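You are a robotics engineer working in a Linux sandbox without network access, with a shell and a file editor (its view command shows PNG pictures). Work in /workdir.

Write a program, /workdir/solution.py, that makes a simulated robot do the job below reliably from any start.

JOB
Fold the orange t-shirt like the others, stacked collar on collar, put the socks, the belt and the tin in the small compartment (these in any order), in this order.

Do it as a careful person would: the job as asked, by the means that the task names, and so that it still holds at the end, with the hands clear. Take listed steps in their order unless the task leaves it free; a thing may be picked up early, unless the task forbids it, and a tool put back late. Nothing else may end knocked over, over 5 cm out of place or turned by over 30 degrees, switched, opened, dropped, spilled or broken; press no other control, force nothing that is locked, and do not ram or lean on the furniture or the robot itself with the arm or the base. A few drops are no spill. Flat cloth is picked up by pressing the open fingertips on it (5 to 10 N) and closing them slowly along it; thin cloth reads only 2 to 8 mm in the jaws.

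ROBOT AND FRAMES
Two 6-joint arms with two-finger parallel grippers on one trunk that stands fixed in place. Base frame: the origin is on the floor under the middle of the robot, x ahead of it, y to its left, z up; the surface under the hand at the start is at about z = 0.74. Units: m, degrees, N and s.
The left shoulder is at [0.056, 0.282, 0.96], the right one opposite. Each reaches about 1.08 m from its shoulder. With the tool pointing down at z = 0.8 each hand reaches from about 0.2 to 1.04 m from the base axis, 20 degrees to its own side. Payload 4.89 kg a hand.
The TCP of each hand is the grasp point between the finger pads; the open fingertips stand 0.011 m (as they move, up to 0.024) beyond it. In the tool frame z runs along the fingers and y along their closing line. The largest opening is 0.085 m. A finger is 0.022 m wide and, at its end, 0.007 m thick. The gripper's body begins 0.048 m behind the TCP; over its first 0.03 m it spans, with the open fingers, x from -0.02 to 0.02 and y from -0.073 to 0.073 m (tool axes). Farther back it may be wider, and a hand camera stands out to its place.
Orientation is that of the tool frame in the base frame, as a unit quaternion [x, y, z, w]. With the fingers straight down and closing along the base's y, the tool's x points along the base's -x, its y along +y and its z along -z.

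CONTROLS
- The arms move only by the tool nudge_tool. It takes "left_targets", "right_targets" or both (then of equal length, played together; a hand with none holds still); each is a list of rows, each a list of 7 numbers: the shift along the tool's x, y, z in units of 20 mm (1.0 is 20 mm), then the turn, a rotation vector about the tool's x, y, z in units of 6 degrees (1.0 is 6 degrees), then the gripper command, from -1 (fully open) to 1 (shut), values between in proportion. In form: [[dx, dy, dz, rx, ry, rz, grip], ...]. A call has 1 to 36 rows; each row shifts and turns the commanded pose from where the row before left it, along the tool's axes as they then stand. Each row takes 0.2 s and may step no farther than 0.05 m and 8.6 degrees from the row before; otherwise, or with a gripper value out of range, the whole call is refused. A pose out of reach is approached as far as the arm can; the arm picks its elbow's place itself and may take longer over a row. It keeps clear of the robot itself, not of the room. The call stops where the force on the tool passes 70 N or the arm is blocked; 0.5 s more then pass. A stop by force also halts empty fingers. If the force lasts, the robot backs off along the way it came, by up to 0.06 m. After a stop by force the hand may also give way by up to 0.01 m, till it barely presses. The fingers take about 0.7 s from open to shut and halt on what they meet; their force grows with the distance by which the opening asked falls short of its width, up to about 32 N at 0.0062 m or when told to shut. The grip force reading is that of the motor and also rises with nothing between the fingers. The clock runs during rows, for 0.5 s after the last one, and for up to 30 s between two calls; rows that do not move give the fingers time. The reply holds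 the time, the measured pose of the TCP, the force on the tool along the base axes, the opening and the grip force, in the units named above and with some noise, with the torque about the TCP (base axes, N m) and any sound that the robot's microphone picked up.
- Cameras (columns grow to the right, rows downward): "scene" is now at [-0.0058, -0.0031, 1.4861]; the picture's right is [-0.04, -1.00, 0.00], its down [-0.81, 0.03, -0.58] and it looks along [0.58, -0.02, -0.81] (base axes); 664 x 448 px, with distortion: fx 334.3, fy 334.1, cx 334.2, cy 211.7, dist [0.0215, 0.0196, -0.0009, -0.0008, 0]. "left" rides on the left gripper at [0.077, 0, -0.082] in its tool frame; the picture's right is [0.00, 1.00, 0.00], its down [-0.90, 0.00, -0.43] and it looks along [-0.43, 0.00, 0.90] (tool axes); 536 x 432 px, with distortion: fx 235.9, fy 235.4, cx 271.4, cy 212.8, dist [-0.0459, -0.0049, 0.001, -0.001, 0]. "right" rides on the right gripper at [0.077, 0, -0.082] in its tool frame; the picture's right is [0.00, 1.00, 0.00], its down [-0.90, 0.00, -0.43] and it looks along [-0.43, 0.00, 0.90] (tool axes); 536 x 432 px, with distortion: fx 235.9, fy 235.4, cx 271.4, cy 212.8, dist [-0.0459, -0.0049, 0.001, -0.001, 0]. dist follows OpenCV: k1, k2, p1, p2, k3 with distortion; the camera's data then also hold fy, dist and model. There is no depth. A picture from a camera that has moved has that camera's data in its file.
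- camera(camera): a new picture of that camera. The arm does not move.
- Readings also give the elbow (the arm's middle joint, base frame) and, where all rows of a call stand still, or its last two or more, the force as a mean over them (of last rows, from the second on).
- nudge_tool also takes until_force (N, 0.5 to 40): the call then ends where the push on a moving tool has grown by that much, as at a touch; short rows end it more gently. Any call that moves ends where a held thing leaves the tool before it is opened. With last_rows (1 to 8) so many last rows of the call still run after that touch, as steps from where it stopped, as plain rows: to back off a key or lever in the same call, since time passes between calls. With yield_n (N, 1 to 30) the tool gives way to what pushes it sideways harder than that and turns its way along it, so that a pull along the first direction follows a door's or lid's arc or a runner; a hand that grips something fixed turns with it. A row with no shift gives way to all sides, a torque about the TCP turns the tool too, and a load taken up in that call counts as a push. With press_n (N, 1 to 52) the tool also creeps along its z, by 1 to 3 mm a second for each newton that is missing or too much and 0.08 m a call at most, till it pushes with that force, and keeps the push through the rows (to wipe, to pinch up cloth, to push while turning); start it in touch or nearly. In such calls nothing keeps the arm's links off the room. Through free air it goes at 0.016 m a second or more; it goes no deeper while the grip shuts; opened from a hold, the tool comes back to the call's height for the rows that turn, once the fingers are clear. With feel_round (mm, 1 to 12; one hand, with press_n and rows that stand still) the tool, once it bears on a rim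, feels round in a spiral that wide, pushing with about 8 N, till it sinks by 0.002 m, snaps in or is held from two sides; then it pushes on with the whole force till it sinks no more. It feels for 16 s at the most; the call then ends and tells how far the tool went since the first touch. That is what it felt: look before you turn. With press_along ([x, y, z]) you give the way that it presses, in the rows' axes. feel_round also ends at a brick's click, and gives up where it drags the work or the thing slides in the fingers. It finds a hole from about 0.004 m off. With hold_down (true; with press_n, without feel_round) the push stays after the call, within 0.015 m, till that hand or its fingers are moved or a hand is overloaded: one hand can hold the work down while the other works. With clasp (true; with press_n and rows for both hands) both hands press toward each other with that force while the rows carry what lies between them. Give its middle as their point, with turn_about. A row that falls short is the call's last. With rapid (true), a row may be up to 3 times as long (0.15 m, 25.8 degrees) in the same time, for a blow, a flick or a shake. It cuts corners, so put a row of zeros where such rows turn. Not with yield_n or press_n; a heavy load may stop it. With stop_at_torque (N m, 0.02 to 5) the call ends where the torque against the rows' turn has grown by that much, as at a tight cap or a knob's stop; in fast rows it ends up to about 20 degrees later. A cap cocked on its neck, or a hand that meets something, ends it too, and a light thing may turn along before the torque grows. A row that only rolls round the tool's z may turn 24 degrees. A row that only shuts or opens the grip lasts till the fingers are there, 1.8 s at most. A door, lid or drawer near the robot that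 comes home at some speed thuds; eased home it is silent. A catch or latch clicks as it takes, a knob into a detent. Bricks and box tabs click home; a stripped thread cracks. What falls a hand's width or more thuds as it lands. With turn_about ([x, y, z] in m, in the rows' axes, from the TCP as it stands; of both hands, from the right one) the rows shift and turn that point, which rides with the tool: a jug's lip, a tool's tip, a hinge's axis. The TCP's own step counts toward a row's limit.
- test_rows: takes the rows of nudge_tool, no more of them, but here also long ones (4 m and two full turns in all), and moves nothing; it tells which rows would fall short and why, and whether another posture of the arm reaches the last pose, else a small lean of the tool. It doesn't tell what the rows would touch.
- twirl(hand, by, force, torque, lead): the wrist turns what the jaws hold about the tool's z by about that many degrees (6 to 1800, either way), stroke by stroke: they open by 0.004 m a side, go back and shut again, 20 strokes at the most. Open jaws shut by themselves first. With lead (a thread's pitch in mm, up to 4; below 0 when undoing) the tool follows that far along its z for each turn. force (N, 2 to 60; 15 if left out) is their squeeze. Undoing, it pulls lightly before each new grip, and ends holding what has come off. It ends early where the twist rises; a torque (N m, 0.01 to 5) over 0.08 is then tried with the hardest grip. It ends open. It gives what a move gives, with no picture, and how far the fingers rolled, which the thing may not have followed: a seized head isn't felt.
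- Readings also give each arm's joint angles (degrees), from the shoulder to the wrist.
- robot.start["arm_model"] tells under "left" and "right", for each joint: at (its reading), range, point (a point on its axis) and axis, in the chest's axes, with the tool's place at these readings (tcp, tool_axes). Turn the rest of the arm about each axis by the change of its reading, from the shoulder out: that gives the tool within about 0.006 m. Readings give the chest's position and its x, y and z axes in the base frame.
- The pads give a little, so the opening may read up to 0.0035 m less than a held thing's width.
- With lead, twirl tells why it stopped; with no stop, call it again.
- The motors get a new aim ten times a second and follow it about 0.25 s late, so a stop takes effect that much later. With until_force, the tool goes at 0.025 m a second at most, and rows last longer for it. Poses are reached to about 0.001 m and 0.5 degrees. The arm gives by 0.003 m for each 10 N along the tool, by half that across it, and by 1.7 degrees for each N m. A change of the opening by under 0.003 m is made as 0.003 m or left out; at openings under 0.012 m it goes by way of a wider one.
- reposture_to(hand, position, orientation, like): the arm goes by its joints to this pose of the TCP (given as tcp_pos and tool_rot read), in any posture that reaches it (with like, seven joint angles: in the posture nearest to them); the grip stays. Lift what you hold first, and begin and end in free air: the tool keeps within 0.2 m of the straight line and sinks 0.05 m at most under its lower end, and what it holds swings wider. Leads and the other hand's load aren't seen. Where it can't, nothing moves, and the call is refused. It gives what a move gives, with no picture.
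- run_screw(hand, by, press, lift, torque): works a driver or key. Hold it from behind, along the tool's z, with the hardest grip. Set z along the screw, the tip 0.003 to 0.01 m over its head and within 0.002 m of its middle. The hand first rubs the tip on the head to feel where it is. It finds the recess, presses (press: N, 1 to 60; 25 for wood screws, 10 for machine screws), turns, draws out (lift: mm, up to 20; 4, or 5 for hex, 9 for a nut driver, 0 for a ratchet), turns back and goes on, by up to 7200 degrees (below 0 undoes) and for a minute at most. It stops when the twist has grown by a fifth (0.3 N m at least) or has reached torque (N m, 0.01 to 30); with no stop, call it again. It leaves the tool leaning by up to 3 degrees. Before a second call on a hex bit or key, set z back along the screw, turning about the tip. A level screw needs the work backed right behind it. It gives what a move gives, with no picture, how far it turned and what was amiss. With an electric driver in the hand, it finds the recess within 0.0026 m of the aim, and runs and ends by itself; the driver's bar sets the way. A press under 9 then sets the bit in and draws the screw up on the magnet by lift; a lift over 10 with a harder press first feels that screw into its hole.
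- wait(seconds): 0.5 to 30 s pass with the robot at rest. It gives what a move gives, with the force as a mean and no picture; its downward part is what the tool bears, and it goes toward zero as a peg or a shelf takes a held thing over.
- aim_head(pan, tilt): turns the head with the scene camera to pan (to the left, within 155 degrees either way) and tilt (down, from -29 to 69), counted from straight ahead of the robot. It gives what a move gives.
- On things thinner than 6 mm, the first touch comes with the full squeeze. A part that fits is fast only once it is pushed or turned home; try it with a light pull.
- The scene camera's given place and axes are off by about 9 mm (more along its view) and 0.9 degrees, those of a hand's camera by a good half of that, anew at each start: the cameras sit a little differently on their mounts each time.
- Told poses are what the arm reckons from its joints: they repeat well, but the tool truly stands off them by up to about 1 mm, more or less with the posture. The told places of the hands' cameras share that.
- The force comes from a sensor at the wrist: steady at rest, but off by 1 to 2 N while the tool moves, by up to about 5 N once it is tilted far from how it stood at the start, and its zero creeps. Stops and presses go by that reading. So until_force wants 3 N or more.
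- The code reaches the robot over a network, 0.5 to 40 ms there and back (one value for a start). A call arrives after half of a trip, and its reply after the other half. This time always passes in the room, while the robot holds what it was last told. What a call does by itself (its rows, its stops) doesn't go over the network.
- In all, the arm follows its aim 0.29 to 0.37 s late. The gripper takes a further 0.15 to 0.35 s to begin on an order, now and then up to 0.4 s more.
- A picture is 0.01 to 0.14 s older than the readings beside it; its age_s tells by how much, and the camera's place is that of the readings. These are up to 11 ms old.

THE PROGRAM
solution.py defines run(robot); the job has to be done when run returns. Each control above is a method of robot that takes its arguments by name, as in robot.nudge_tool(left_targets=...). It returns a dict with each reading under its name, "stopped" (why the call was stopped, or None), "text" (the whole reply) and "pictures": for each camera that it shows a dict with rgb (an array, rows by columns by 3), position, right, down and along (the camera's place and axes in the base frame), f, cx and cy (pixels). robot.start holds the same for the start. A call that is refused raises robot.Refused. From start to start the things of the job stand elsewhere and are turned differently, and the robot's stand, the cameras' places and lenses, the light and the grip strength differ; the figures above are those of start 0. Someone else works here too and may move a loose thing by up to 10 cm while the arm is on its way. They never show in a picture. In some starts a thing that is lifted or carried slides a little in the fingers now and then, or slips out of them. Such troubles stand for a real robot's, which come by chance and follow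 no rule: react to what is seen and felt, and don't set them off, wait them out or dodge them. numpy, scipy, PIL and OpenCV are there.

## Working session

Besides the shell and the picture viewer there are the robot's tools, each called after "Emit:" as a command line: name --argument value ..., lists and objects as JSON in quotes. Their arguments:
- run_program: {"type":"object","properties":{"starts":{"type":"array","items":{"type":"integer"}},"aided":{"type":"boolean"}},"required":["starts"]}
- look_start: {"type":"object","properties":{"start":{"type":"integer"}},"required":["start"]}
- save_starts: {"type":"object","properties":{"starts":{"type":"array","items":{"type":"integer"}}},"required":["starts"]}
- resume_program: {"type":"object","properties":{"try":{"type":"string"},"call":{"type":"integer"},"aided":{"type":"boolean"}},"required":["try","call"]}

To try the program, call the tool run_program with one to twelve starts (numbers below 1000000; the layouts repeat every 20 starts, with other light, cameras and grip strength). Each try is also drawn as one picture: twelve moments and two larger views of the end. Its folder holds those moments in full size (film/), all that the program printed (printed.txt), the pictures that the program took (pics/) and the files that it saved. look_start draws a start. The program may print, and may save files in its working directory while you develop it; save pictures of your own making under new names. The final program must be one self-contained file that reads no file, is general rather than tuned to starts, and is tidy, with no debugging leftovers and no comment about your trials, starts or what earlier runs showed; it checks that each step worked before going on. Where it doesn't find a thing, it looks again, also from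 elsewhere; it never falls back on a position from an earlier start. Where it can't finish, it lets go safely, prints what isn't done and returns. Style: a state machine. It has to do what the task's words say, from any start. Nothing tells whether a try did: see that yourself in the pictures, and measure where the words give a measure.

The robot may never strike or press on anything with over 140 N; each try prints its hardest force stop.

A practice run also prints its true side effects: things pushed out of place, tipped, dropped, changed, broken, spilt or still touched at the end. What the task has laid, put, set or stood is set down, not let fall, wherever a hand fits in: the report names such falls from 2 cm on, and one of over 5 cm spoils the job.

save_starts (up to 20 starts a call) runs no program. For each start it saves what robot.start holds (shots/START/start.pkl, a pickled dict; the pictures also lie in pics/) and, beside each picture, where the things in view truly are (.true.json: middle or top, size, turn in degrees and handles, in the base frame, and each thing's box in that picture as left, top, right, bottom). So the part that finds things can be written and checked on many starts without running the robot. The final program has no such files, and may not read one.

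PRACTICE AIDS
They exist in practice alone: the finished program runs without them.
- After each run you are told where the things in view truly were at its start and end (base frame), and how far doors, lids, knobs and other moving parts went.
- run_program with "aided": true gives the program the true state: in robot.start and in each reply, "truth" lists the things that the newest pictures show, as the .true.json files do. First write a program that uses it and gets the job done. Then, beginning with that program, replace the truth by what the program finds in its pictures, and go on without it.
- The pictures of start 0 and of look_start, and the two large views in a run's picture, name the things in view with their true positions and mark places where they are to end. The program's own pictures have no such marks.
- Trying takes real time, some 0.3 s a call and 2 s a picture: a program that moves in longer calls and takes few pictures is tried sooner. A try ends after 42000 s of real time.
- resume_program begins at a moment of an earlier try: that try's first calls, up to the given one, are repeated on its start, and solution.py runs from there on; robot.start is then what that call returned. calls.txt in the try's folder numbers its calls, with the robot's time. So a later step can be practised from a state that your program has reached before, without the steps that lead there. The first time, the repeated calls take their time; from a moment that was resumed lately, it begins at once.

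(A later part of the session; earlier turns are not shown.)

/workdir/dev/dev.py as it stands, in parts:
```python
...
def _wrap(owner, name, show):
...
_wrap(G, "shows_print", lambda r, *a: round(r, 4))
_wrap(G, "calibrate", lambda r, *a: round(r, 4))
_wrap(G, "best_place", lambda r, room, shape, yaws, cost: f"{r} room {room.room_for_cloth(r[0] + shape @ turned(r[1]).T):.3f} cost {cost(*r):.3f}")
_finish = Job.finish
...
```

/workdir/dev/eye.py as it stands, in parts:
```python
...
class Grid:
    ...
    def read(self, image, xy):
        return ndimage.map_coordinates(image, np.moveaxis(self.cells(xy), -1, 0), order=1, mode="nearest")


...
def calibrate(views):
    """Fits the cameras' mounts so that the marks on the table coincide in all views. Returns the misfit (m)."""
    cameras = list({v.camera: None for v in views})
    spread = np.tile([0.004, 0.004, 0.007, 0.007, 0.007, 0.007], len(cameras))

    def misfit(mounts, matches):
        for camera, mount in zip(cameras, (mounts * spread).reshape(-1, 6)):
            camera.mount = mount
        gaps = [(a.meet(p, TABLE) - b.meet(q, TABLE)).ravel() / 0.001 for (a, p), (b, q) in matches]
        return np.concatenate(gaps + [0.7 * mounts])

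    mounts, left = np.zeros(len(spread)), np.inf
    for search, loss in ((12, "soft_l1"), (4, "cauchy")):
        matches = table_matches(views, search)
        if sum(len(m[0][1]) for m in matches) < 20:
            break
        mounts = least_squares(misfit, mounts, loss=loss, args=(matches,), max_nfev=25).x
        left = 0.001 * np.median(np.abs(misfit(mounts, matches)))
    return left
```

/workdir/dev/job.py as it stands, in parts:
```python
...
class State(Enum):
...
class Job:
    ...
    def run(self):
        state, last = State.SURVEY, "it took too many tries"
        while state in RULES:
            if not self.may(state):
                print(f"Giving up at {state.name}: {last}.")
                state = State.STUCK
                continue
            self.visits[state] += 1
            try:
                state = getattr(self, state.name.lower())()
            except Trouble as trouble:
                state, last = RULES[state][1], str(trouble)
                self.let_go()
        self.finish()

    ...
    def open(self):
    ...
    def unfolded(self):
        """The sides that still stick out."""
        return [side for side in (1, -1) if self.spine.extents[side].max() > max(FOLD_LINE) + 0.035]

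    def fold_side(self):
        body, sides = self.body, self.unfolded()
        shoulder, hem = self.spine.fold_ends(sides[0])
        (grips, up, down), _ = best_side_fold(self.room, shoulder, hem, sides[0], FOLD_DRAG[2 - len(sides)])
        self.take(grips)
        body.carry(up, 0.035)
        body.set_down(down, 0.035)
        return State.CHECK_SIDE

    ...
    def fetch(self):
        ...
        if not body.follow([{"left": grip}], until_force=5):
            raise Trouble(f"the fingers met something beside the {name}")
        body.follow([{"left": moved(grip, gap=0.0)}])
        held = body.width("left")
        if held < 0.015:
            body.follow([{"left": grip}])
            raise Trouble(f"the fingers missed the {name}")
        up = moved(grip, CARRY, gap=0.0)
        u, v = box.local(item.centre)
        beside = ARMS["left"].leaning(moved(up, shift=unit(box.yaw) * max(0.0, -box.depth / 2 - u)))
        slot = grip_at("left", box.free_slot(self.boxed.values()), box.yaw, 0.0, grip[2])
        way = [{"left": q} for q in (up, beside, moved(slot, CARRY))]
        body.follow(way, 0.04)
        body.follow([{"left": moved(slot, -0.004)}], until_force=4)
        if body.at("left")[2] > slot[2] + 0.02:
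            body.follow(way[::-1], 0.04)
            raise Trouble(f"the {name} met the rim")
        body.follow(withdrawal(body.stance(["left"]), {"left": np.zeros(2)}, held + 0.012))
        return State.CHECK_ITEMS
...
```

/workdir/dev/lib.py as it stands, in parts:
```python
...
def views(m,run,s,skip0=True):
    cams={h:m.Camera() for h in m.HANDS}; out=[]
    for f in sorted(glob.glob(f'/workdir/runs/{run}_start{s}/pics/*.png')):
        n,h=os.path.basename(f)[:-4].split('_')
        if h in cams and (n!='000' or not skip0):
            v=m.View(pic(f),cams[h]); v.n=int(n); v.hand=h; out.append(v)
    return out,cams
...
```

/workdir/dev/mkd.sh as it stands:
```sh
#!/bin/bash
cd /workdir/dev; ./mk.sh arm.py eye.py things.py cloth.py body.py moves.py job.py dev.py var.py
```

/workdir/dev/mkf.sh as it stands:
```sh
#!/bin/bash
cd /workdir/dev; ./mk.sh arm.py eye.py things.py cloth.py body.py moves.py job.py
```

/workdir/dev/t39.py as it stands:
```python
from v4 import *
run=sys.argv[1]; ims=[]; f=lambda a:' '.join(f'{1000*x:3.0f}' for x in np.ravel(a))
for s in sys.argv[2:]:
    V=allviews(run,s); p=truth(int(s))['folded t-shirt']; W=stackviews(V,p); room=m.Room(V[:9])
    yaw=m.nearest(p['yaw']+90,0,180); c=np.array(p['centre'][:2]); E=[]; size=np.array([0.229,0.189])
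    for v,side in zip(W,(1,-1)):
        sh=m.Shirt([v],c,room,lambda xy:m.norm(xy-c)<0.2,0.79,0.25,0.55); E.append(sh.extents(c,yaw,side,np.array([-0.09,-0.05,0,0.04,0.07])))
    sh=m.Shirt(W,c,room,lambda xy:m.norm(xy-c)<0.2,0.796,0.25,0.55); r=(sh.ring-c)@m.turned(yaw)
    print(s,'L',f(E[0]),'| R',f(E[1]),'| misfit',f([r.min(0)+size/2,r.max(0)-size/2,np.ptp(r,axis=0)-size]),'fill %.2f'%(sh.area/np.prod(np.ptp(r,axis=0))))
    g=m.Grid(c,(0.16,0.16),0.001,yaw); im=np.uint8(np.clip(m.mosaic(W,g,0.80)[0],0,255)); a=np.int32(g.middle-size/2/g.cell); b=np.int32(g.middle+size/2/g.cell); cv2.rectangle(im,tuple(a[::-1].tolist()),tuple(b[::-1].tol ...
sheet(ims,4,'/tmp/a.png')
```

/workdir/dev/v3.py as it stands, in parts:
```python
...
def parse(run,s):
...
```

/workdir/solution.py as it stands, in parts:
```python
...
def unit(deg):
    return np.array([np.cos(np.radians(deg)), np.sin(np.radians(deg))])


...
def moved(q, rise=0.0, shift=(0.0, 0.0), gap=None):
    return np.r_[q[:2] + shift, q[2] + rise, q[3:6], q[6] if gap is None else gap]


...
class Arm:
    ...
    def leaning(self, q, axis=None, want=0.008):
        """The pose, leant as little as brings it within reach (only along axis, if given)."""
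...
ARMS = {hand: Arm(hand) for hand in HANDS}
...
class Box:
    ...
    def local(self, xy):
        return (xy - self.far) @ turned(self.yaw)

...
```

```bash
cd /workdir/dev; python3 - <<'E'
def sub(f,a,b):
    s=open(f).read(); assert s.count(a)==1,(f,a,s.count(a)); open(f,'w').write(s.replace(a,b))
sub('eye.py',' coincide in all views. Returns the misfit (m)."""',' coincide in all views."""')
sub('eye.py','mounts, left = np.zeros(len(spread)), np.inf','mounts = np.zeros(len(spread))')
sub('eye.py','''    def misfit(mounts, matches):
        for camera, mount in zip(cameras, (mounts * spread).reshape(-1, 6)):
            camera.mount = mount
''','''    def adopt(mounts):
        for camera, mount in zip(cameras, (mounts * spread).reshape(-1, 6)):
            camera.mount = mount

    def misfit(mounts, matches):
        adopt(mounts)
''')
sub('eye.py','''        left = 0.001 * np.median(np.abs(misfit(mounts, matches)))
    return left
''','''        adopt(mounts)
''')
sub('job.py','''            except Trouble as trouble:
                state, last''','''            except (Trouble, ValueError, cv2.error) as trouble:     # the last two: pictures that make no sense
                state, last''')
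sub('job.py','''        body, sides = self.body, self.unfolded()
''','''        body, sides = self.body, self.unfolded()
        if not sides:
            return State.CHECK_SIDE
''')
sub('dev.py','_wrap(G, "calibrate", lambda r, *a: round(r, 4))\n','')
E
./mkd.sh; python3 fake2.py 69 78 70 2>&1 | cut -c1-250; python3 t39.py 019 189; ./mkf.sh
python3 - <<'E'
import ast,re,collections
src=open('/workdir/solution.py').read(); t=ast.parse(src)
words=collections.Counter(re.findall(r'[A-Za-z_]\w*',src))
names=set()
for n in ast.walk(t):
    if isinstance(n,(ast.FunctionDef,ast.ClassDef)): names.add(n.name)
    if isinstance(n,ast.Name) and isinstance(n.ctx,ast.Store): names.add(n.id)
    if isinstance(n,ast.Attribute) and isinstance(n.ctx,ast.Store): names.add(n.attr)
print('used once:',[n for n in names if words[n]==1])
for f in ast.walk(t):
    if isinstance(f,ast.FunctionDef):
        st={n.id for n in ast.walk(f) if isinstance(n,ast.Name) and isinstance(n.ctx,ast.Store)}|{a.arg for a in f.args.args}
        ld={n.id for n in ast.walk(f) if isinstance(n,ast.Name) and isinstance(n.ctx,ast.Load)}
        if st-ld-{'_','self'}: print(f.name,st-ld)
print('longest line',max(map(len,src.splitlines())), [l for l in src.splitlines() if re.search(r'truth|open\(.*["\']|import os|start \d',l)])
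E
mkdir -p ../dev_bak020; cp *.py ../dev_bak020/
```

```text
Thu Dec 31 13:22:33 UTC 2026
69 B t=134 [' (0.9s): (([ 0.46, -0.1 ]), -40) room -0.007 cost 0.003', ' (0.6s): (([0.54, 0.02]), 98) room -0.007 cost 0.000', ' (1.4s): (([0.62, 0.01]), 5) room -0.010 cost 0.000'] 
    []
78 A t=129 [' (1.2s): (([ 0.78, -0.04]), 60) room 0.022 cost 0.015', ' (1.2s): (([ 0.5 , -0.02]), 98) room 0.005 cost 0.000', ' (2.0s): (([ 0.58, -0.03]), 0) room 0.005 cost 0.000'] 
    []
70 A t=139 [' (2.0s): (([0.72, 0.04]), -90) room 0.015 cost 0.018', ' (0.2s): (([0.48, 0.08]), 90) room 0.015 cost 0.000', ' (8.1s): (([0.48, 0.02]), 20) room -0.010 cost 0.000'] 
    []
189 L  76  74  79  85  85 | R  81  80  85  85  85 | misfit  -2   7  -2  -8   1 -16 fill 0.89
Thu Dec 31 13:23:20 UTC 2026
used once: ['check_side', 'fetch', 'check_stack', 'inspect', 'fold_side', 'survey', 'unstack', 'check_items']
fetch {'v'}
longest line 132 []
```

```bash
cd /workdir/dev; python3 - <<'E'
def sub(f,a,b):
    s=open(f).read(); assert s.count(a)==1,(f,a,s.count(a)); open(f,'w').write(s.replace(a,b))
sub('job.py','''        u, v = box.local(item.centre)
        beside = ARMS["left"].leaning(moved(up, shift=unit(box.yaw) * max(0.0, -box.depth / 2 - u)))
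''','''        behind = -box.depth / 2 - box.local(item.centre)[0]
        beside = ARMS["left"].leaning(moved(up, shift=unit(box.yaw) * max(0.0, behind)))
''')
E
./mkd.sh; python3 fake2.py 70 2>&1 | cut -c1-250; ./mkf.sh; cp *.py ../dev_bak020/; tail -5 ../solution.py
```

```text
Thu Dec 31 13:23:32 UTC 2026
70 A t=139 [' (2.4s): (([0.72, 0.04]), -90) room 0.015 cost 0.018', ' (0.4s): (([0.48, 0.08]), 90) room 0.015 cost 0.000', ' (9.9s): (([0.48, 0.02]), 20) room -0.010 cost 0.000'] 
    []
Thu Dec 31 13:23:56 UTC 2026
        return State.CHECK_ITEMS


def run(robot):
    Job(robot).run()
```

Emit:
run_program --starts '[241,243,249,250,252,253,254,255,256,257,258,259]'

```text
start 241: the program ran to its end; ended at 209 s after 116 calls; force stops 0; side effects: none; picture: runs/020_start241/film.png
truly, at the start (base frame, m): orange t-shirt middle [0.576, 0.026, 0.774], its own corners (two of the hem, then the upper outer ends) [[0.656, 0.034, 0.742], [0.584, 0.022, 0.741], [0.527, 0.123, 0.741], [0.631, -0.05, 0.741]], the middle of its top edge [0.489, 0.05, 0.748], 20% lying open; socks middle [0.84, 0.276, 0.759], turned 93.0 degrees; small compartment top [0.701, 0.279, 0.744], turned -102.0 degrees; belt middle [0.836, 0.35, 0.756], turned 93.0 degrees; tin middle [0.833, 0.424, 0.754], turned 93.0 degrees; folded t-shirt middle [0.531, 0.314, 0.775], turned -101.0 degrees; gift box middle [0.569, 0.307, 0.758], turned -102.0 degrees; folded t-shirt middle [0.532, 0.308, 0.754], turned -102.0 degrees; extras tray middle [0.836, 0.35, 0.744], turned 93.0 degrees
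truly, at the end (base frame, m): orange t-shirt middle [0.524, 0.312, 0.801], its own corners (two of the hem, then the upper outer ends) [[0.621, 0.32, 0.79], [0.573, 0.262, 0.803], [0.584, 0.352, 0.809], [0.563, 0.279, 0.798]], the middle of its top edge [0.632, 0.288, 0.787], 26% lying open; socks middle [0.702, 0.28, 0.759], turned 170.0 degrees; small compartment top [0.701, 0.279, 0.744], turned -102.0 degrees; belt middle [0.718, 0.352, 0.756], turned 115.0 degrees; tin middle [0.688, 0.209, 0.754], turned 91.0 degrees; folded t-shirt middle [0.531, 0.314, 0.775], turned -101.0 degrees; folded t-shirt middle [0.532, 0.308, 0.754], turned -102.0 degrees; gift box middle [0.569, 0.307, 0.758], turned -102.0 degrees
Done.

start 243: the program ran to its end; ended at 224 s after 128 calls; force stops 0; side effects: none; picture: runs/020_start243/film.png
truly, at the start (base frame, m): orange t-shirt middle [0.434, -0.057, 0.774], its own corners (two of the hem, then the upper outer ends) [[0.354, -0.064, 0.742], [0.426, -0.053, 0.741], [0.483, -0.154, 0.741], [0.379, 0.019, 0.741]], the middle of its top edge [0.521, -0.08, 0.748], 19% lying open; socks middle [0.683, 0.214, 0.759], turned 84.0 degrees; small compartment top [0.559, 0.38, 0.744], turned -81.0 degrees; belt middle [0.69, 0.288, 0.756], turned 84.0 degrees; tin middle [0.698, 0.361, 0.754], turned 84.0 degrees; folded t-shirt middle [0.388, 0.353, 0.775], turned -81.0 degrees; gift box middle [0.425, 0.36, 0.758], turned -81.0 degrees; folded t-shirt middle [0.391, 0.36, 0.754], turned -82.0 degrees; extras tray middle [0.69, 0.288, 0.744], turned 84.0 degrees; pressing basket middle [0.728, -0.361, 0.79], turned -12.0 degrees
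truly, at the end (base frame, m): orange t-shirt middle [0.38, 0.351, 0.801], its own corners (two of the hem, then the upper outer ends) [[0.467, 0.375, 0.794], [0.443, 0.339, 0.796], [0.429, 0.404, 0.807], [0.395, 0.378, 0.812]], the middle of its top edge [0.493, 0.367, 0.787], 26% lying open; socks middle [0.56, 0.382, 0.759], turned 9.0 degrees; small compartment top [0.559, 0.38, 0.744], turned -81.0 degrees; belt middle [0.573, 0.31, 0.756], turned 61.0 degrees; tin middle [0.548, 0.453, 0.754], turned 84.0 degrees; folded t-shirt middle [0.388, 0.353, 0.775], turned -81.0 degrees; folded t-shirt middle [0.391, 0.36, 0.754], turned -82.0 degrees; gift box middle [0.425, 0.36, 0.758], turned -81.0 degrees; extras tray middle [0.69, 0.288, 0.744], turned 84.0 degrees; pressing basket middle [0.728, -0.361, 0.79], turned -12.0 degrees
truly, parts that move: tagging gun trigger slides from 0 (shut) to 14 (open) mm: -0 at the start, -0 to -0 on the way, -0 at the end
Done.

start 249: the program ran to its end; ended at 216 s after 116 calls; force stops 0; side effects: none; picture: runs/020_start249/film.png
truly, at the start (base frame, m): orange t-shirt middle [0.426, -0.024, 0.774], its own corners (two of the hem, then the upper outer ends) [[0.506, -0.016, 0.742], [0.434, -0.028, 0.741], [0.377, 0.073, 0.741], [0.481, -0.1, 0.741]], the middle of its top edge [0.339, 0.0, 0.748], 20% lying open; socks middle [0.673, 0.376, 0.759], turned -91.0 degrees; small compartment top [0.547, 0.284, 0.744], turned -87.0 degrees; belt middle [0.672, 0.302, 0.756], turned -91.0 degrees; tin middle [0.671, 0.228, 0.754], turned -91.0 degrees; folded t-shirt middle [0.374, 0.275, 0.775], turned -87.0 degrees; gift box middle [0.412, 0.278, 0.758], turned -87.0 degrees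; extras tray middle [0.672, 0.302, 0.744], turned -91.0 degrees; folded t-shirt middle [0.378, 0.278, 0.754], turned -88.0 degrees; pressing basket middle [0.675, -0.31, 0.79], turned -26.0 degrees
truly, at the end (base frame, m): orange t-shirt middle [0.36, 0.273, 0.802], its own corners (two of the hem, then the upper outer ends) [[0.437, 0.296, 0.79], [0.413, 0.256, 0.803], [0.417, 0.317, 0.802], [0.384, 0.269, 0.817]], the middle of its top edge [0.475, 0.279, 0.787], 27% lying open; socks middle [0.547, 0.284, 0.759], turned -178.0 degrees; small compartment top [0.547, 0.284, 0.744], turned -87.0 degrees; belt middle [0.543, 0.357, 0.756], turned -126.0 degrees; tin middle [0.552, 0.211, 0.754], turned -98.0 degrees; folded t-shirt middle [0.374, 0.275, 0.775], turned -87.0 degrees; gift box middle [0.412, 0.278, 0.758], turned -87.0 degrees; folded t-shirt middle [0.378, 0.278, 0.754], turned -88.0 degrees; pressing basket middle [0.674, -0.311, 0.79], turned -25.0 degrees; extras tray middle [0.672, 0.302, 0.744], turned -91.0 degrees
Done.

start 250: the program ran to its end; ended at 216 s after 116 calls; force stops 0; side effects: none; picture: runs/020_start250/film.png
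truly, at the start (base frame, m): orange t-shirt middle [0.434, 0.093, 0.774], its own corners (two of the hem, then the upper outer ends) [[0.354, 0.086, 0.742], [0.426, 0.097, 0.741], [0.483, -0.004, 0.741], [0.379, 0.169, 0.741]], the middle of its top edge [0.522, 0.07, 0.748], 19% lying open; socks middle [0.737, 0.274, 0.759], turned -180.0 degrees; small compartment top [0.55, 0.526, 0.744], turned -82.0 degrees; belt middle [0.663, 0.273, 0.756], turned -180.0 degrees; tin middle [0.589, 0.273, 0.754], turned -180.0 degrees; pressing basket middle [0.575, -0.264, 0.79], turned 17.0 degrees; extras tray middle [0.663, 0.273, 0.744], turned -180.0 degrees; gift box middle [0.416, 0.506, 0.758], turned -82.0 degrees; folded t-shirt middle [0.378, 0.5, 0.775], turned -81.0 degrees; folded t-shirt middle [0.382, 0.507, 0.754], turned -82.0 degrees
truly, at the end (base frame, m): orange t-shirt middle [0.368, 0.503, 0.805], its own corners (two of the hem, then the upper outer ends) [[0.442, 0.533, 0.798], [0.453, 0.494, 0.794], [0.407, 0.551, 0.824], [0.376, 0.559, 0.816]], the middle of its top edge [0.473, 0.518, 0.787], 25% lying open; socks middle [0.551, 0.531, 0.759], turned -171.0 degrees; small compartment top [0.55, 0.526, 0.744], turned -82.0 degrees; belt middle [0.561, 0.459, 0.756], turned 178.0 degrees; tin middle [0.539, 0.602, 0.754], turned -178.0 degrees; pressing basket middle [0.575, -0.264, 0.79], turned 17.0 degrees; folded t-shirt middle [0.378, 0.5, 0.775], turned -81.0 degrees; folded t-shirt middle [0.382, 0.507, 0.754], turned -82.0 degrees; gift box middle [0.416, 0.506, 0.758], turned -82.0 degrees; extras tray middle [0.663, 0.273, 0.744], turned -180.0 degrees
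truly, parts that move: tagging gun trigger slides from 0 (shut) to 14 (open) mm: -0 at the start, -0 to -0 on the way, -0 at the end
Done.

start 252: the program ran to its end; ended at 199 s after 116 calls; force stops 0; side effects: none; picture: runs/020_start252/film.png
truly, at the start (base frame, m): orange t-shirt middle [0.426, 0.026, 0.774], its own corners (two of the hem, then the upper outer ends) [[0.506, 0.034, 0.742], [0.434, 0.022, 0.741], [0.377, 0.123, 0.741], [0.481, -0.05, 0.741]], the middle of its top edge [0.339, 0.05, 0.748], 20% lying open; socks middle [0.678, 0.413, 0.759], turned -104.0 degrees; small compartment top [0.537, 0.368, 0.744], turned -91.0 degrees; belt middle [0.661, 0.341, 0.756], turned -104.0 degrees; tin middle [0.644, 0.269, 0.754], turned -104.0 degrees; folded t-shirt middle [0.364, 0.371, 0.775], turned -91.0 degrees; gift box middle [0.402, 0.371, 0.758], turned -91.0 degrees; folded t-shirt middle [0.366, 0.37, 0.754], turned -92.0 degrees; extras tray middle [0.661, 0.341, 0.744], turned -104.0 degrees; pressing basket middle [0.529, -0.315, 0.79], turned -15.0 degrees
truly, at the end (base frame, m): orange t-shirt middle [0.357, 0.373, 0.801], its own corners (two of the hem, then the upper outer ends) [[0.436, 0.398, 0.794], [0.43, 0.334, 0.804], [0.419, 0.398, 0.809], [0.411, 0.354, 0.808]], the middle of its top edge [0.47, 0.378, 0.787], 28% lying open; socks middle [0.538, 0.368, 0.759], turned 179.0 degrees; small compartment top [0.537, 0.368, 0.744], turned -91.0 degrees; belt middle [0.537, 0.44, 0.756], turned -122.0 degrees; tin middle [0.537, 0.295, 0.754], turned -97.0 degrees; pressing basket middle [0.529, -0.315, 0.79], turned -15.0 degrees; folded t-shirt middle [0.364, 0.371, 0.775], turned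 -91.0 degrees; gift box middle [0.402, 0.371, 0.758], turned -91.0 degrees; folded t-shirt middle [0.366, 0.37, 0.754], turned -92.0 degrees; extras tray middle [0.661, 0.341, 0.744], turned -104.0 degrees
Done.

start 253: the program ran to its end; ended at 213 s after 116 calls; force stops 0; side effects: none; picture: runs/020_start253/film.png
truly, at the start (base frame, m): orange t-shirt middle [0.576, 0.026, 0.774], its own corners (two of the hem, then the upper outer ends) [[0.656, 0.034, 0.742], [0.584, 0.022, 0.741], [0.527, 0.123, 0.741], [0.631, -0.05, 0.741]], the middle of its top edge [0.489, 0.05, 0.748], 20% lying open; socks middle [0.736, 0.233, 0.759], turned 0.0 degrees; small compartment top [0.708, 0.478, 0.744], turned -81.0 degrees; belt middle [0.81, 0.233, 0.756], turned 0.0 degrees; tin middle [0.884, 0.232, 0.754], turned 0.0 degrees; folded t-shirt middle [0.537, 0.449, 0.775], turned -80.0 degrees; gift box middle [0.575, 0.456, 0.758], turned -81.0 degrees; folded t-shirt middle [0.541, 0.456, 0.754], turned -82.0 degrees; extras tray middle [0.81, 0.233, 0.744], turned 0.0 degrees
truly, at the end (base frame, m): orange t-shirt middle [0.523, 0.45, 0.803], its own corners (two of the hem, then the upper outer ends) [[0.603, 0.488, 0.791], [0.601, 0.439, 0.787], [0.565, 0.505, 0.805], [0.525, 0.498, 0.806]], the middle of its top edge [0.635, 0.462, 0.787], 25% lying open; socks middle [0.709, 0.479, 0.759], turned 9.0 degrees; small compartment top [0.709, 0.478, 0.744], turned -81.0 degrees; belt middle [0.721, 0.408, 0.756], turned 6.0 degrees; tin middle [0.698, 0.551, 0.754], turned 7.0 degrees; folded t-shirt middle [0.537, 0.449, 0.775], turned -80.0 degrees; folded t-shirt middle [0.541, 0.456, 0.754], turned -82.0 degrees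; gift box middle [0.575, 0.456, 0.758], turned -81.0 degrees
truly, parts that move: tagging gun trigger slides from 0 (shut) to 14 (open) mm: -0 at the start, -0 to -0 on the way, -0 at the end
Done.

start 254: the program ran to its end; ended at 211 s after 116 calls; force stops 0; side effects: none; picture: runs/020_start254/film.png
truly, at the start (base frame, m): orange t-shirt middle [0.476, -0.074, 0.774], its own corners (two of the hem, then the upper outer ends) [[0.556, -0.066, 0.742], [0.484, -0.078, 0.741], [0.427, 0.023, 0.741], [0.531, -0.15, 0.741]], the middle of its top edge [0.388, -0.05, 0.748], 20% lying open; socks middle [0.726, 0.346, 0.759], turned -81.0 degrees; small compartment top [0.6, 0.328, 0.744], turned -94.0 degrees; belt middle [0.738, 0.273, 0.756], turned -81.0 degrees; tin middle [0.749, 0.2, 0.754], turned -81.0 degrees; pressing basket middle [0.749, -0.396, 0.79], turned -18.0 degrees; extras tray middle [0.737, 0.273, 0.744], turned -81.0 degrees; folded t-shirt middle [0.427, 0.34, 0.775], turned -94.0 degrees; gift box middle [0.465, 0.338, 0.758], turned -94.0 degrees; folded t-shirt middle [0.429, 0.337, 0.754], turned -95.0 degrees
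truly, at the end (base frame, m): orange t-shirt middle [0.413, 0.342, 0.802], its own corners (two of the hem, then the upper outer ends) [[0.491, 0.353, 0.789], [0.471, 0.283, 0.787], [0.471, 0.388, 0.807], [0.442, 0.342, 0.813]], the middle of its top edge [0.53, 0.339, 0.787], 27% lying open; socks middle [0.6, 0.329, 0.759], turned -4.0 degrees; small compartment top [0.6, 0.328, 0.744], turned -94.0 degrees; belt middle [0.604, 0.401, 0.756], turned -57.0 degrees; tin middle [0.597, 0.256, 0.754], turned -80.0 degrees; folded t-shirt middle [0.427, 0.34, 0.775], turned -94.0 degrees; folded t-shirt middle [0.429, 0.337, 0.754], turned -95.0 degrees; gift box middle [0.465, 0.338, 0.758], turned -94.0 degrees; pressing basket middle [0.749, -0.396, 0.79], turned -18.0 degrees; extras tray middle [0.737, 0.273, 0.744], turned -81.0 degrees
Done.

start 255: the program ran to its end; ended at 213 s after 116 calls; force stops 0; side effects: none; picture: runs/020_start255/film.png
truly, at the start (base frame, m): orange t-shirt middle [0.426, 0.076, 0.774], its own corners (two of the hem, then the upper outer ends) [[0.506, 0.084, 0.742], [0.434, 0.072, 0.741], [0.377, 0.173, 0.741], [0.481, 0.0, 0.741]], the middle of its top edge [0.339, 0.1, 0.748], 20% lying open; socks middle [0.737, 0.464, 0.759], turned -114.0 degrees; small compartment top [0.548, 0.526, 0.744], turned -82.0 degrees; belt middle [0.708, 0.396, 0.756], turned -114.0 degrees; tin middle [0.677, 0.328, 0.754], turned -114.0 degrees; folded t-shirt middle [0.376, 0.502, 0.775], turned -82.0 degrees; gift box middle [0.414, 0.508, 0.758], turned -82.0 degrees; folded t-shirt middle [0.38, 0.509, 0.754], turned -83.0 degrees; pressing basket middle [0.723, -0.287, 0.79], turned -13.0 degrees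; extras tray middle [0.707, 0.396, 0.744], turned -114.0 degrees
truly, at the end (base frame, m): orange t-shirt middle [0.371, 0.501, 0.802], its own corners (two of the hem, then the upper outer ends) [[0.449, 0.518, 0.796], [0.437, 0.471, 0.799], [0.422, 0.549, 0.812], [0.421, 0.481, 0.805]], the middle of its top edge [0.481, 0.523, 0.787], 27% lying open; socks middle [0.549, 0.529, 0.759], turned -172.0 degrees; small compartment top [0.548, 0.526, 0.744], turned -82.0 degrees; belt middle [0.557, 0.457, 0.756], turned -112.0 degrees; tin middle [0.538, 0.6, 0.754], turned -117.0 degrees; folded t-shirt middle [0.376, 0.502, 0.775], turned -82.0 degrees; folded t-shirt middle [0.38, 0.509, 0.754], turned -83.0 degrees; gift box middle [0.414, 0.508, 0.758], turned -82.0 degrees; pressing basket middle [0.723, -0.287, 0.79], turned -13.0 degrees; extras tray middle [0.707, 0.396, 0.744], turned -114.0 degrees
truly, parts that move: tagging gun trigger slides from 0 (shut) to 14 (open) mm: -0 at the start, -0 to -0 on the way, -0 at the end
Done.

start 256: the program ran to its end; ended at 195 s after 116 calls; force stops 0; side effects: none; picture: runs/020_start256/film.png
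truly, at the start (base frame, m): orange t-shirt middle [0.434, -0.057, 0.774], its own corners (two of the hem, then the upper outer ends) [[0.354, -0.064, 0.742], [0.426, -0.053, 0.741], [0.483, -0.154, 0.741], [0.379, 0.019, 0.741]], the middle of its top edge [0.521, -0.08, 0.748], 19% lying open; socks middle [0.725, 0.052, 0.759], turned 102.0 degrees; small compartment top [0.548, 0.256, 0.744], turned -77.0 degrees; belt middle [0.709, 0.124, 0.756], turned 102.0 degrees; tin middle [0.695, 0.197, 0.754], turned 102.0 degrees; pressing basket middle [0.703, -0.427, 0.79], turned -8.0 degrees; extras tray middle [0.71, 0.124, 0.744], turned 102.0 degrees; gift box middle [0.416, 0.225, 0.758], turned -77.0 degrees; folded t-shirt middle [0.379, 0.215, 0.775], turned -76.0 degrees; folded t-shirt middle [0.382, 0.221, 0.754], turned -77.0 degrees
truly, at the end (base frame, m): orange t-shirt middle [0.364, 0.211, 0.801], its own corners (two of the hem, then the upper outer ends) [[0.428, 0.236, 0.789], [0.441, 0.19, 0.793], [0.408, 0.254, 0.809], [0.393, 0.248, 0.811]], the middle of its top edge [0.477, 0.241, 0.787], 27% lying open; socks middle [0.549, 0.255, 0.759], turned 13.0 degrees; small compartment top [0.548, 0.256, 0.744], turned -77.0 degrees; belt middle [0.534, 0.325, 0.756], turned 141.0 degrees; tin middle [0.567, 0.183, 0.754], turned 96.0 degrees; folded t-shirt middle [0.379, 0.215, 0.775], turned -76.0 degrees; gift box middle [0.416, 0.225, 0.758], turned -77.0 degrees; folded t-shirt middle [0.383, 0.222, 0.754], turned -77.0 degrees; pressing basket middle [0.703, -0.427, 0.79], turned -8.0 degrees
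Done.

start 257: the program ran to its end; ended at 200 s after 116 calls; force stops 0; side effects: none; picture: runs/020_start257/film.png
truly, at the start (base frame, m): orange t-shirt middle [0.526, -0.074, 0.774], its own corners (two of the hem, then the upper outer ends) [[0.606, -0.066, 0.742], [0.534, -0.078, 0.741], [0.477, 0.023, 0.741], [0.581, -0.15, 0.741]], the middle of its top edge [0.438, -0.05, 0.748], 20% lying open; socks middle [0.848, 0.244, 0.759], turned -125.0 degrees; small compartment top [0.644, 0.303, 0.744], turned -89.0 degrees; belt middle [0.807, 0.183, 0.756], turned -125.0 degrees; tin middle [0.764, 0.122, 0.754], turned -125.0 degrees; folded t-shirt middle [0.471, 0.297, 0.775], turned -88.0 degrees; gift box middle [0.509, 0.299, 0.758], turned -89.0 degrees; extras tray middle [0.806, 0.183, 0.744], turned -125.0 degrees; folded t-shirt middle [0.475, 0.299, 0.754], turned -89.0 degrees; pressing basket middle [0.667, -0.37, 0.79], turned 8.0 degrees
truly, at the end (base frame, m): orange t-shirt middle [0.459, 0.297, 0.801], its own corners (two of the hem, then the upper outer ends) [[0.528, 0.304, 0.792], [0.535, 0.271, 0.794], [0.524, 0.329, 0.805], [0.503, 0.315, 0.815]], the middle of its top edge [0.57, 0.297, 0.787], 28% lying open; socks middle [0.647, 0.302, 0.759], turned -179.0 degrees; small compartment top [0.644, 0.303, 0.744], turned -89.0 degrees; belt middle [0.643, 0.375, 0.756], turned -119.0 degrees; tin middle [0.647, 0.229, 0.754], turned -127.0 degrees; folded t-shirt middle [0.471, 0.297, 0.775], turned -88.0 degrees; folded t-shirt middle [0.475, 0.299, 0.754], turned -89.0 degrees; gift box middle [0.509, 0.299, 0.758], turned -89.0 degrees; pressing basket middle [0.667, -0.37, 0.79], turned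 8.0 degrees
Done.

start 258: the program ran to its end; ended at 210 s after 118 calls; force stops 0; side effects: none; picture: runs/020_start258/film.png
truly, at the start (base frame, m): orange t-shirt middle [0.484, -0.007, 0.774], its own corners (two of the hem, then the upper outer ends) [[0.404, -0.014, 0.742], [0.476, -0.003, 0.741], [0.533, -0.104, 0.741], [0.429, 0.069, 0.741]], the middle of its top edge [0.571, -0.03, 0.748], 19% lying open; socks middle [0.724, 0.315, 0.759], turned -63.0 degrees; small compartment top [0.581, 0.258, 0.744], turned -89.0 degrees; belt middle [0.757, 0.249, 0.756], turned -63.0 degrees; tin middle [0.79, 0.182, 0.754], turned -63.0 degrees; extras tray middle [0.757, 0.249, 0.744], turned -63.0 degrees; gift box middle [0.445, 0.255, 0.758], turned -89.0 degrees; folded t-shirt middle [0.407, 0.254, 0.775], turned -89.0 degrees; folded t-shirt middle [0.411, 0.255, 0.754], turned -90.0 degrees; pressing basket middle [0.62, -0.355, 0.79], turned -18.0 degrees
truly, at the end (base frame, m): orange t-shirt middle [0.398, 0.252, 0.803], its own corners (two of the hem, then the upper outer ends) [[0.477, 0.251, 0.794], [0.478, 0.223, 0.793], [0.445, 0.302, 0.814], [0.42, 0.289, 0.816]], the middle of its top edge [0.507, 0.246, 0.787], 25% lying open; socks middle [0.584, 0.26, 0.759], turned 1.0 degrees; small compartment top [0.581, 0.258, 0.744], turned -89.0 degrees; belt middle [0.582, 0.186, 0.756], turned -57.0 degrees; tin middle [0.581, 0.333, 0.754], turned -62.0 degrees; folded t-shirt middle [0.407, 0.254, 0.775], turned -89.0 degrees; folded t-shirt middle [0.411, 0.255, 0.754], turned -90.0 degrees; gift box middle [0.445, 0.255, 0.758], turned -89.0 degrees; pressing basket middle [0.62, -0.355, 0.79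], turned -18.0 degrees
Done.

start 259: the program ran to its end; ended at 210 s after 116 calls; force stops 0; side effects: none; picture: runs/020_start259/film.png
truly, at the start (base frame, m): orange t-shirt middle [0.476, -0.074, 0.774], its own corners (two of the hem, then the upper outer ends) [[0.556, -0.066, 0.742], [0.484, -0.077, 0.741], [0.427, 0.024, 0.741], [0.531, -0.15, 0.741]], the middle of its top edge [0.389, -0.05, 0.748], 20% lying open; socks middle [0.71, 0.325, 0.759], turned -92.0 degrees; small compartment top [0.601, 0.313, 0.744], turned -94.0 degrees; belt middle [0.708, 0.251, 0.756], turned -92.0 degrees; tin middle [0.705, 0.177, 0.754], turned -92.0 degrees; folded t-shirt middle [0.427, 0.323, 0.775], turned -93.0 degrees; gift box middle [0.465, 0.322, 0.758], turned -94.0 degrees; folded t-shirt middle [0.429, 0.321, 0.754], turned -94.0 degrees; extras tray middle [0.707, 0.251, 0.744], turned -92.0 degrees; pressing basket middle [0.603, -0.385, 0.79], turned 3.0 degrees
truly, at the end (base frame, m): orange t-shirt middle [0.416, 0.321, 0.801], its own corners (two of the hem, then the upper outer ends) [[0.499, 0.328, 0.795], [0.483, 0.294, 0.805], [0.464, 0.374, 0.806], [0.442, 0.333, 0.817]], the middle of its top edge [0.53, 0.311, 0.787], 26% lying open; socks middle [0.602, 0.313, 0.759], turned -4.0 degrees; small compartment top [0.601, 0.313, 0.744], turned -94.0 degrees; belt middle [0.605, 0.384, 0.756], turned -60.0 degrees; tin middle [0.596, 0.239, 0.754], turned -96.0 degrees; folded t-shirt middle [0.427, 0.323, 0.775], turned -93.0 degrees; folded t-shirt middle [0.429, 0.321, 0.754], turned -94.0 degrees; gift box middle [0.465, 0.322, 0.758], turned -94.0 degrees; pressing basket middle [0.603,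 -0.385, 0.79], turned 3.0 degrees; extras tray middle [0.707, 0.251, 0.744], turned -92.0 degrees
Done.
```

```bash
cd /workdir/dev; python3 t39.py 020 241 243 249 250 252 253 254 255 256 257 258 259; cmp /workdir/solution.py /workdir/runs/020_start241/solution.py && echo same; ls /workdir/runs | tail -15
```

```text
241 L  77  78  83  92  94 | R  80  92  95  95  94 | misfit   4  -2   4  -1  -0   1 fill 0.88
243 L  84  84  84  88  87 | R  83  84  86  89  89 | misfit   7   5   5  -7  -1 -11 fill 0.92
249 L  80  80  83  87  87 | R  88  90  95  99  99 | misfit  -7  -5   0  -5   7  -0 fill 0.89
250 L  80  80  82  90  89 | R  81  80  78  79  78 | misfit   0  13   5  -3   5 -16 fill 0.88
252 L  87  88  95 103 104 | R  92  96  95  96  94 | misfit   3  -1   6   9   2  10 fill 0.89
253 L  80  81  86  87  86 | R  79  77  82  85  84 | misfit  -6  10  -1  -7   5 -16 fill 0.90
254 L  81  84  88  96 100 | R  89  95  93  88  84 | misfit -10  -1   2   5  12   5 fill 0.86
255 L  85  83  88  97  99 | R  83  86  94  94  92 | misfit   3  -0   4   5   1   5 fill 0.87
256 L  85  84  87  92  91 | R  88  91  96  98  99 | misfit -11  -5  -4  -2   6   2 fill 0.90
257 L  84  83  85  92  93 | R  88  87  95  98 101 | misfit  -6  -6  -3  -3   3   3 fill 0.89
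258 L  73  76  79  83  86 | R  81  83  90  94  94 | misfit  -1   1   1  -9   2 -11 fill 0.88
259 L  76  75  77  81  81 | R  91  92  89  89  91 | misfit  -4   3   2 -13   6 -17 fill 0.93
same
019_start218
019_start229
019_start238
020_start241
020_start243
020_start249
020_start250
020_start252
020_start253
020_start254
020_start255
020_start256
020_start257
020_start258
020_start259
```

View /tmp/a.png

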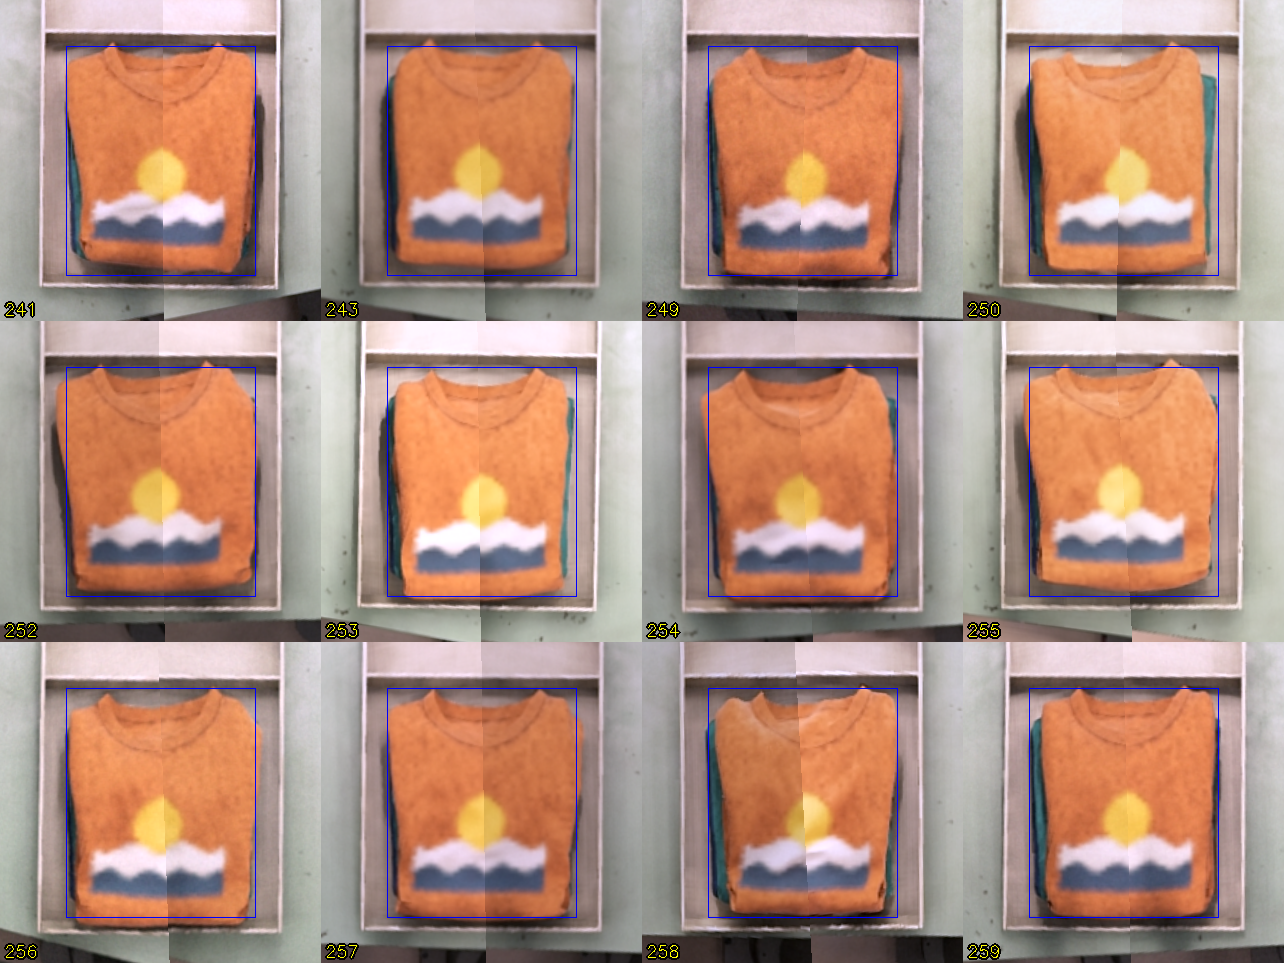

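```bash
cd /workdir; cat dev/t39.py; ls runs/020_start243 runs/020_start243/pics runs/020_start243/film; for s in 243 258 249; do echo == $s; cat runs/020_start$s/printed.txt; done; diff <(cut -c1-60 runs/020_start258/calls.txt | awk '{print $2,$3,$4}') <(cut -c1-60 runs/020_start257/calls.txt | awk '{print $2,$3,$4}') | head -5; cat runs/020_start258/calls.txt | cut -c1-150
```

```text
from v4 import *
run=sys.argv[1]; ims=[]; f=lambda a:' '.join(f'{1000*x:3.0f}' for x in np.ravel(a))
for s in sys.argv[2:]:
    V=allviews(run,s); p=truth(int(s))['folded t-shirt']; W=stackviews(V,p); room=m.Room(V[:9])
    yaw=m.nearest(p['yaw']+90,0,180); c=np.array(p['centre'][:2]); E=[]; size=np.array([0.229,0.189])
    for v,side in zip(W,(1,-1)):
        sh=m.Shirt([v],c,room,lambda xy:m.norm(xy-c)<0.2,0.79,0.25,0.55); E.append(sh.extents(c,yaw,side,np.array([-0.09,-0.05,0,0.04,0.07])))
    sh=m.Shirt(W,c,room,lambda xy:m.norm(xy-c)<0.2,0.796,0.25,0.55); r=(sh.ring-c)@m.turned(yaw)
    print(s,'L',f(E[0]),'| R',f(E[1]),'| misfit',f([r.min(0)+size/2,r.max(0)-size/2,np.ptp(r,axis=0)-size]),'fill %.2f'%(sh.area/np.prod(np.ptp(r,axis=0))))
    g=m.Grid(c,(0.16,0.16),0.001,yaw); im=np.uint8(np.clip(m.mosaic(W,g,0.80)[0],0,255)); a=np.int32(g.middle-size/2/g.cell); b=np.int32(g.middle+size/2/g.cell); cv2.rectangle(im,tuple(a[::-1].tolist()),tuple(b[::-1].tolist()),(0,0,255),1); ims.append(label(up(im),s))
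sheet(ims,4,'/tmp/a.png')
runs/020_start243:
calls.txt
film
film.png
pics
printed.txt
solution.py

runs/020_start243/film:
00_0s.png
01_30s.png
02_37s.png
03_56s.png
04_74s.png
05_87s.png
06_106s.png
07_122s.png
08_149s.png
09_178s.png
10_199s.png
11_224s.png

runs/020_start243/pics:
000_left.json
000_left.png
000_right.json
000_right.png
000_scene.json
000_scene.png
002_left.json
002_left.png
003_right.json
003_right.png
005_left.json
005_left.png
006_right.json
006_right.png
009_left.json
009_left.png
010_right.json
010_right.png
012_left.json
012_left.png
013_right.json
013_right.png
015_left.json
015_left.png
018_left.json
018_left.png
019_right.json
019_right.png
026_scene.json
026_scene.png
032_left.json
032_left.png
033_right.json
033_right.png
035_left.json
035_left.png
036_right.json
036_right.png
047_left.json
047_left.png
048_right.json
048_right.png
051_left.json
051_left.png
052_right.json
052_right.png
061_left.json
061_left.png
062_right.json
062_right.png
065_left.json
065_left.png
066_right.json
066_right.png
075_left.json
075_left.png
076_right.json
076_right.png
078_left.json
078_left.png
081_left.json
081_left.png
082_right.json
082_right.png
091_left.json
091_left.png
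094_left.json
094_left.png
096_left.json
096_left.png
098_left.json
098_left.png
101_left.json
101_left.png
103_left.json
103_left.png
112_left.json
112_left.png
115_left.json
115_left.png
117_left.json
117_left.png
126_left.json
126_left.png
129_left.json
129_left.png
131_left.json
131_left.png
140_left.json
140_left.png
142_left.json
142_left.png
144_left.json
144_left.png
153_left.json
153_left.png
== 243
Done.
== 258
Done.
== 249
Done.
1,118c1,116
< 1.5 s nudge_tool
< 1.5 s camera
< 1.5 s camera
< 3.4 s nudge_tool
1 1.5 s nudge_tool
2 1.5 s camera
3 1.5 s camera
4 3.4 s nudge_tool
5 3.4 s camera
6 3.4 s camera
7 6.4 s nudge_tool
8 6.4 s camera
9 6.5 s camera
10 8.3 s nudge_tool
11 8.3 s camera
12 8.3 s camera
13 10.6 s nudge_tool
14 10.6 s camera
15 24.2 s nudge_tool
16 24.2 s camera
17 24.2 s camera
18 25.9 s nudge_tool
19 32.0 s nudge_tool
20 34.9 s nudge_tool
21 39.6 s nudge_tool
22 39.6 s camera
23 42.8 s nudge_tool
24 45.6 s nudge_tool
25 47.2 s nudge_tool
26 50.7 s nudge_tool
27 50.7 s camera
28 50.7 s camera
29 56.1 s nudge_tool
30 56.2 s camera
31 56.2 s camera
32 57.8 s nudge_tool
33 59.8 s nudge_tool
34 66.3 s nudge_tool
35 70.9 s nudge_tool
36 72.5 s nudge_tool
37 75.6 s nudge_tool
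38 75.6 s camera
39 75.6 s camera
40 78.6 s nudge_tool
41 78.6 s camera
42 78.6 s camera
43 80.2 s nudge_tool
44 83.0 s nudge_tool
45 85.8 s nudge_tool
46 88.2 s nudge_tool
47 89.8 s nudge_tool
48 92.5 s nudge_tool
49 92.5 s camera
50 92.5 s camera
51 95.0 s nudge_tool
52 95.0 s camera
53 95.0 s camera
54 96.7 s nudge_tool
55 102.9 s nudge_tool
56 104.1 s nudge_tool
57 106.9 s nudge_tool
58 109.6 s nudge_tool
59 111.8 s nudge_tool
60 113.7 s nudge_tool
61 116.4 s nudge_tool
62 116.4 s camera
63 116.4 s camera
64 118.8 s nudge_tool
65 118.8 s camera
66 122.5 s nudge_tool
67 122.5 s camera
68 122.5 s camera
69 124.1 s nudge_tool
70 127.7 s nudge_tool
71 131.7 s nudge_tool
72 134.7 s nudge_tool
73 136.9 s nudge_tool
74 140.0 s nudge_tool
75 140.0 s camera
76 143.3 s nudge_tool
77 143.3 s camera
78 147.2 s nudge_tool
79 147.2 s camera
80 149.2 s nudge_tool
81 149.2 s camera
82 151.8 s nudge_tool
83 151.8 s camera
84 153.6 s nudge_tool
85 153.6 s camera
86 155.2 s nudge_tool
87 157.1 s nudge_tool
88 158.9 s nudge_tool
89 161.9 s nudge_tool
90 164.5 s nudge_tool
91 166.5 s nudge_tool
92 167.8 s nudge_tool
93 167.8 s camera
94 171.3 s nudge_tool
95 171.3 s camera
96 173.5 s nudge_tool
97 173.5 s camera
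98 174.5 s nudge_tool
99 176.4 s nudge_tool
100 178.2 s nudge_tool
101 180.4 s nudge_tool
102 183.0 s nudge_tool
103 185.0 s nudge_tool
104 186.3 s nudge_tool
105 186.3 s camera
106 190.1 s nudge_tool
107 190.1 s camera
108 192.1 s nudge_tool
109 192.1 s camera
110 193.1 s nudge_tool
111 195.0 s nudge_tool
112 196.6 s nudge_tool
113 199.2 s nudge_tool
114 201.8 s nudge_tool
115 203.8 s nudge_tool
116 205.9 s nudge_tool
117 205.9 s camera
118 209.8 s nudge_tool
```

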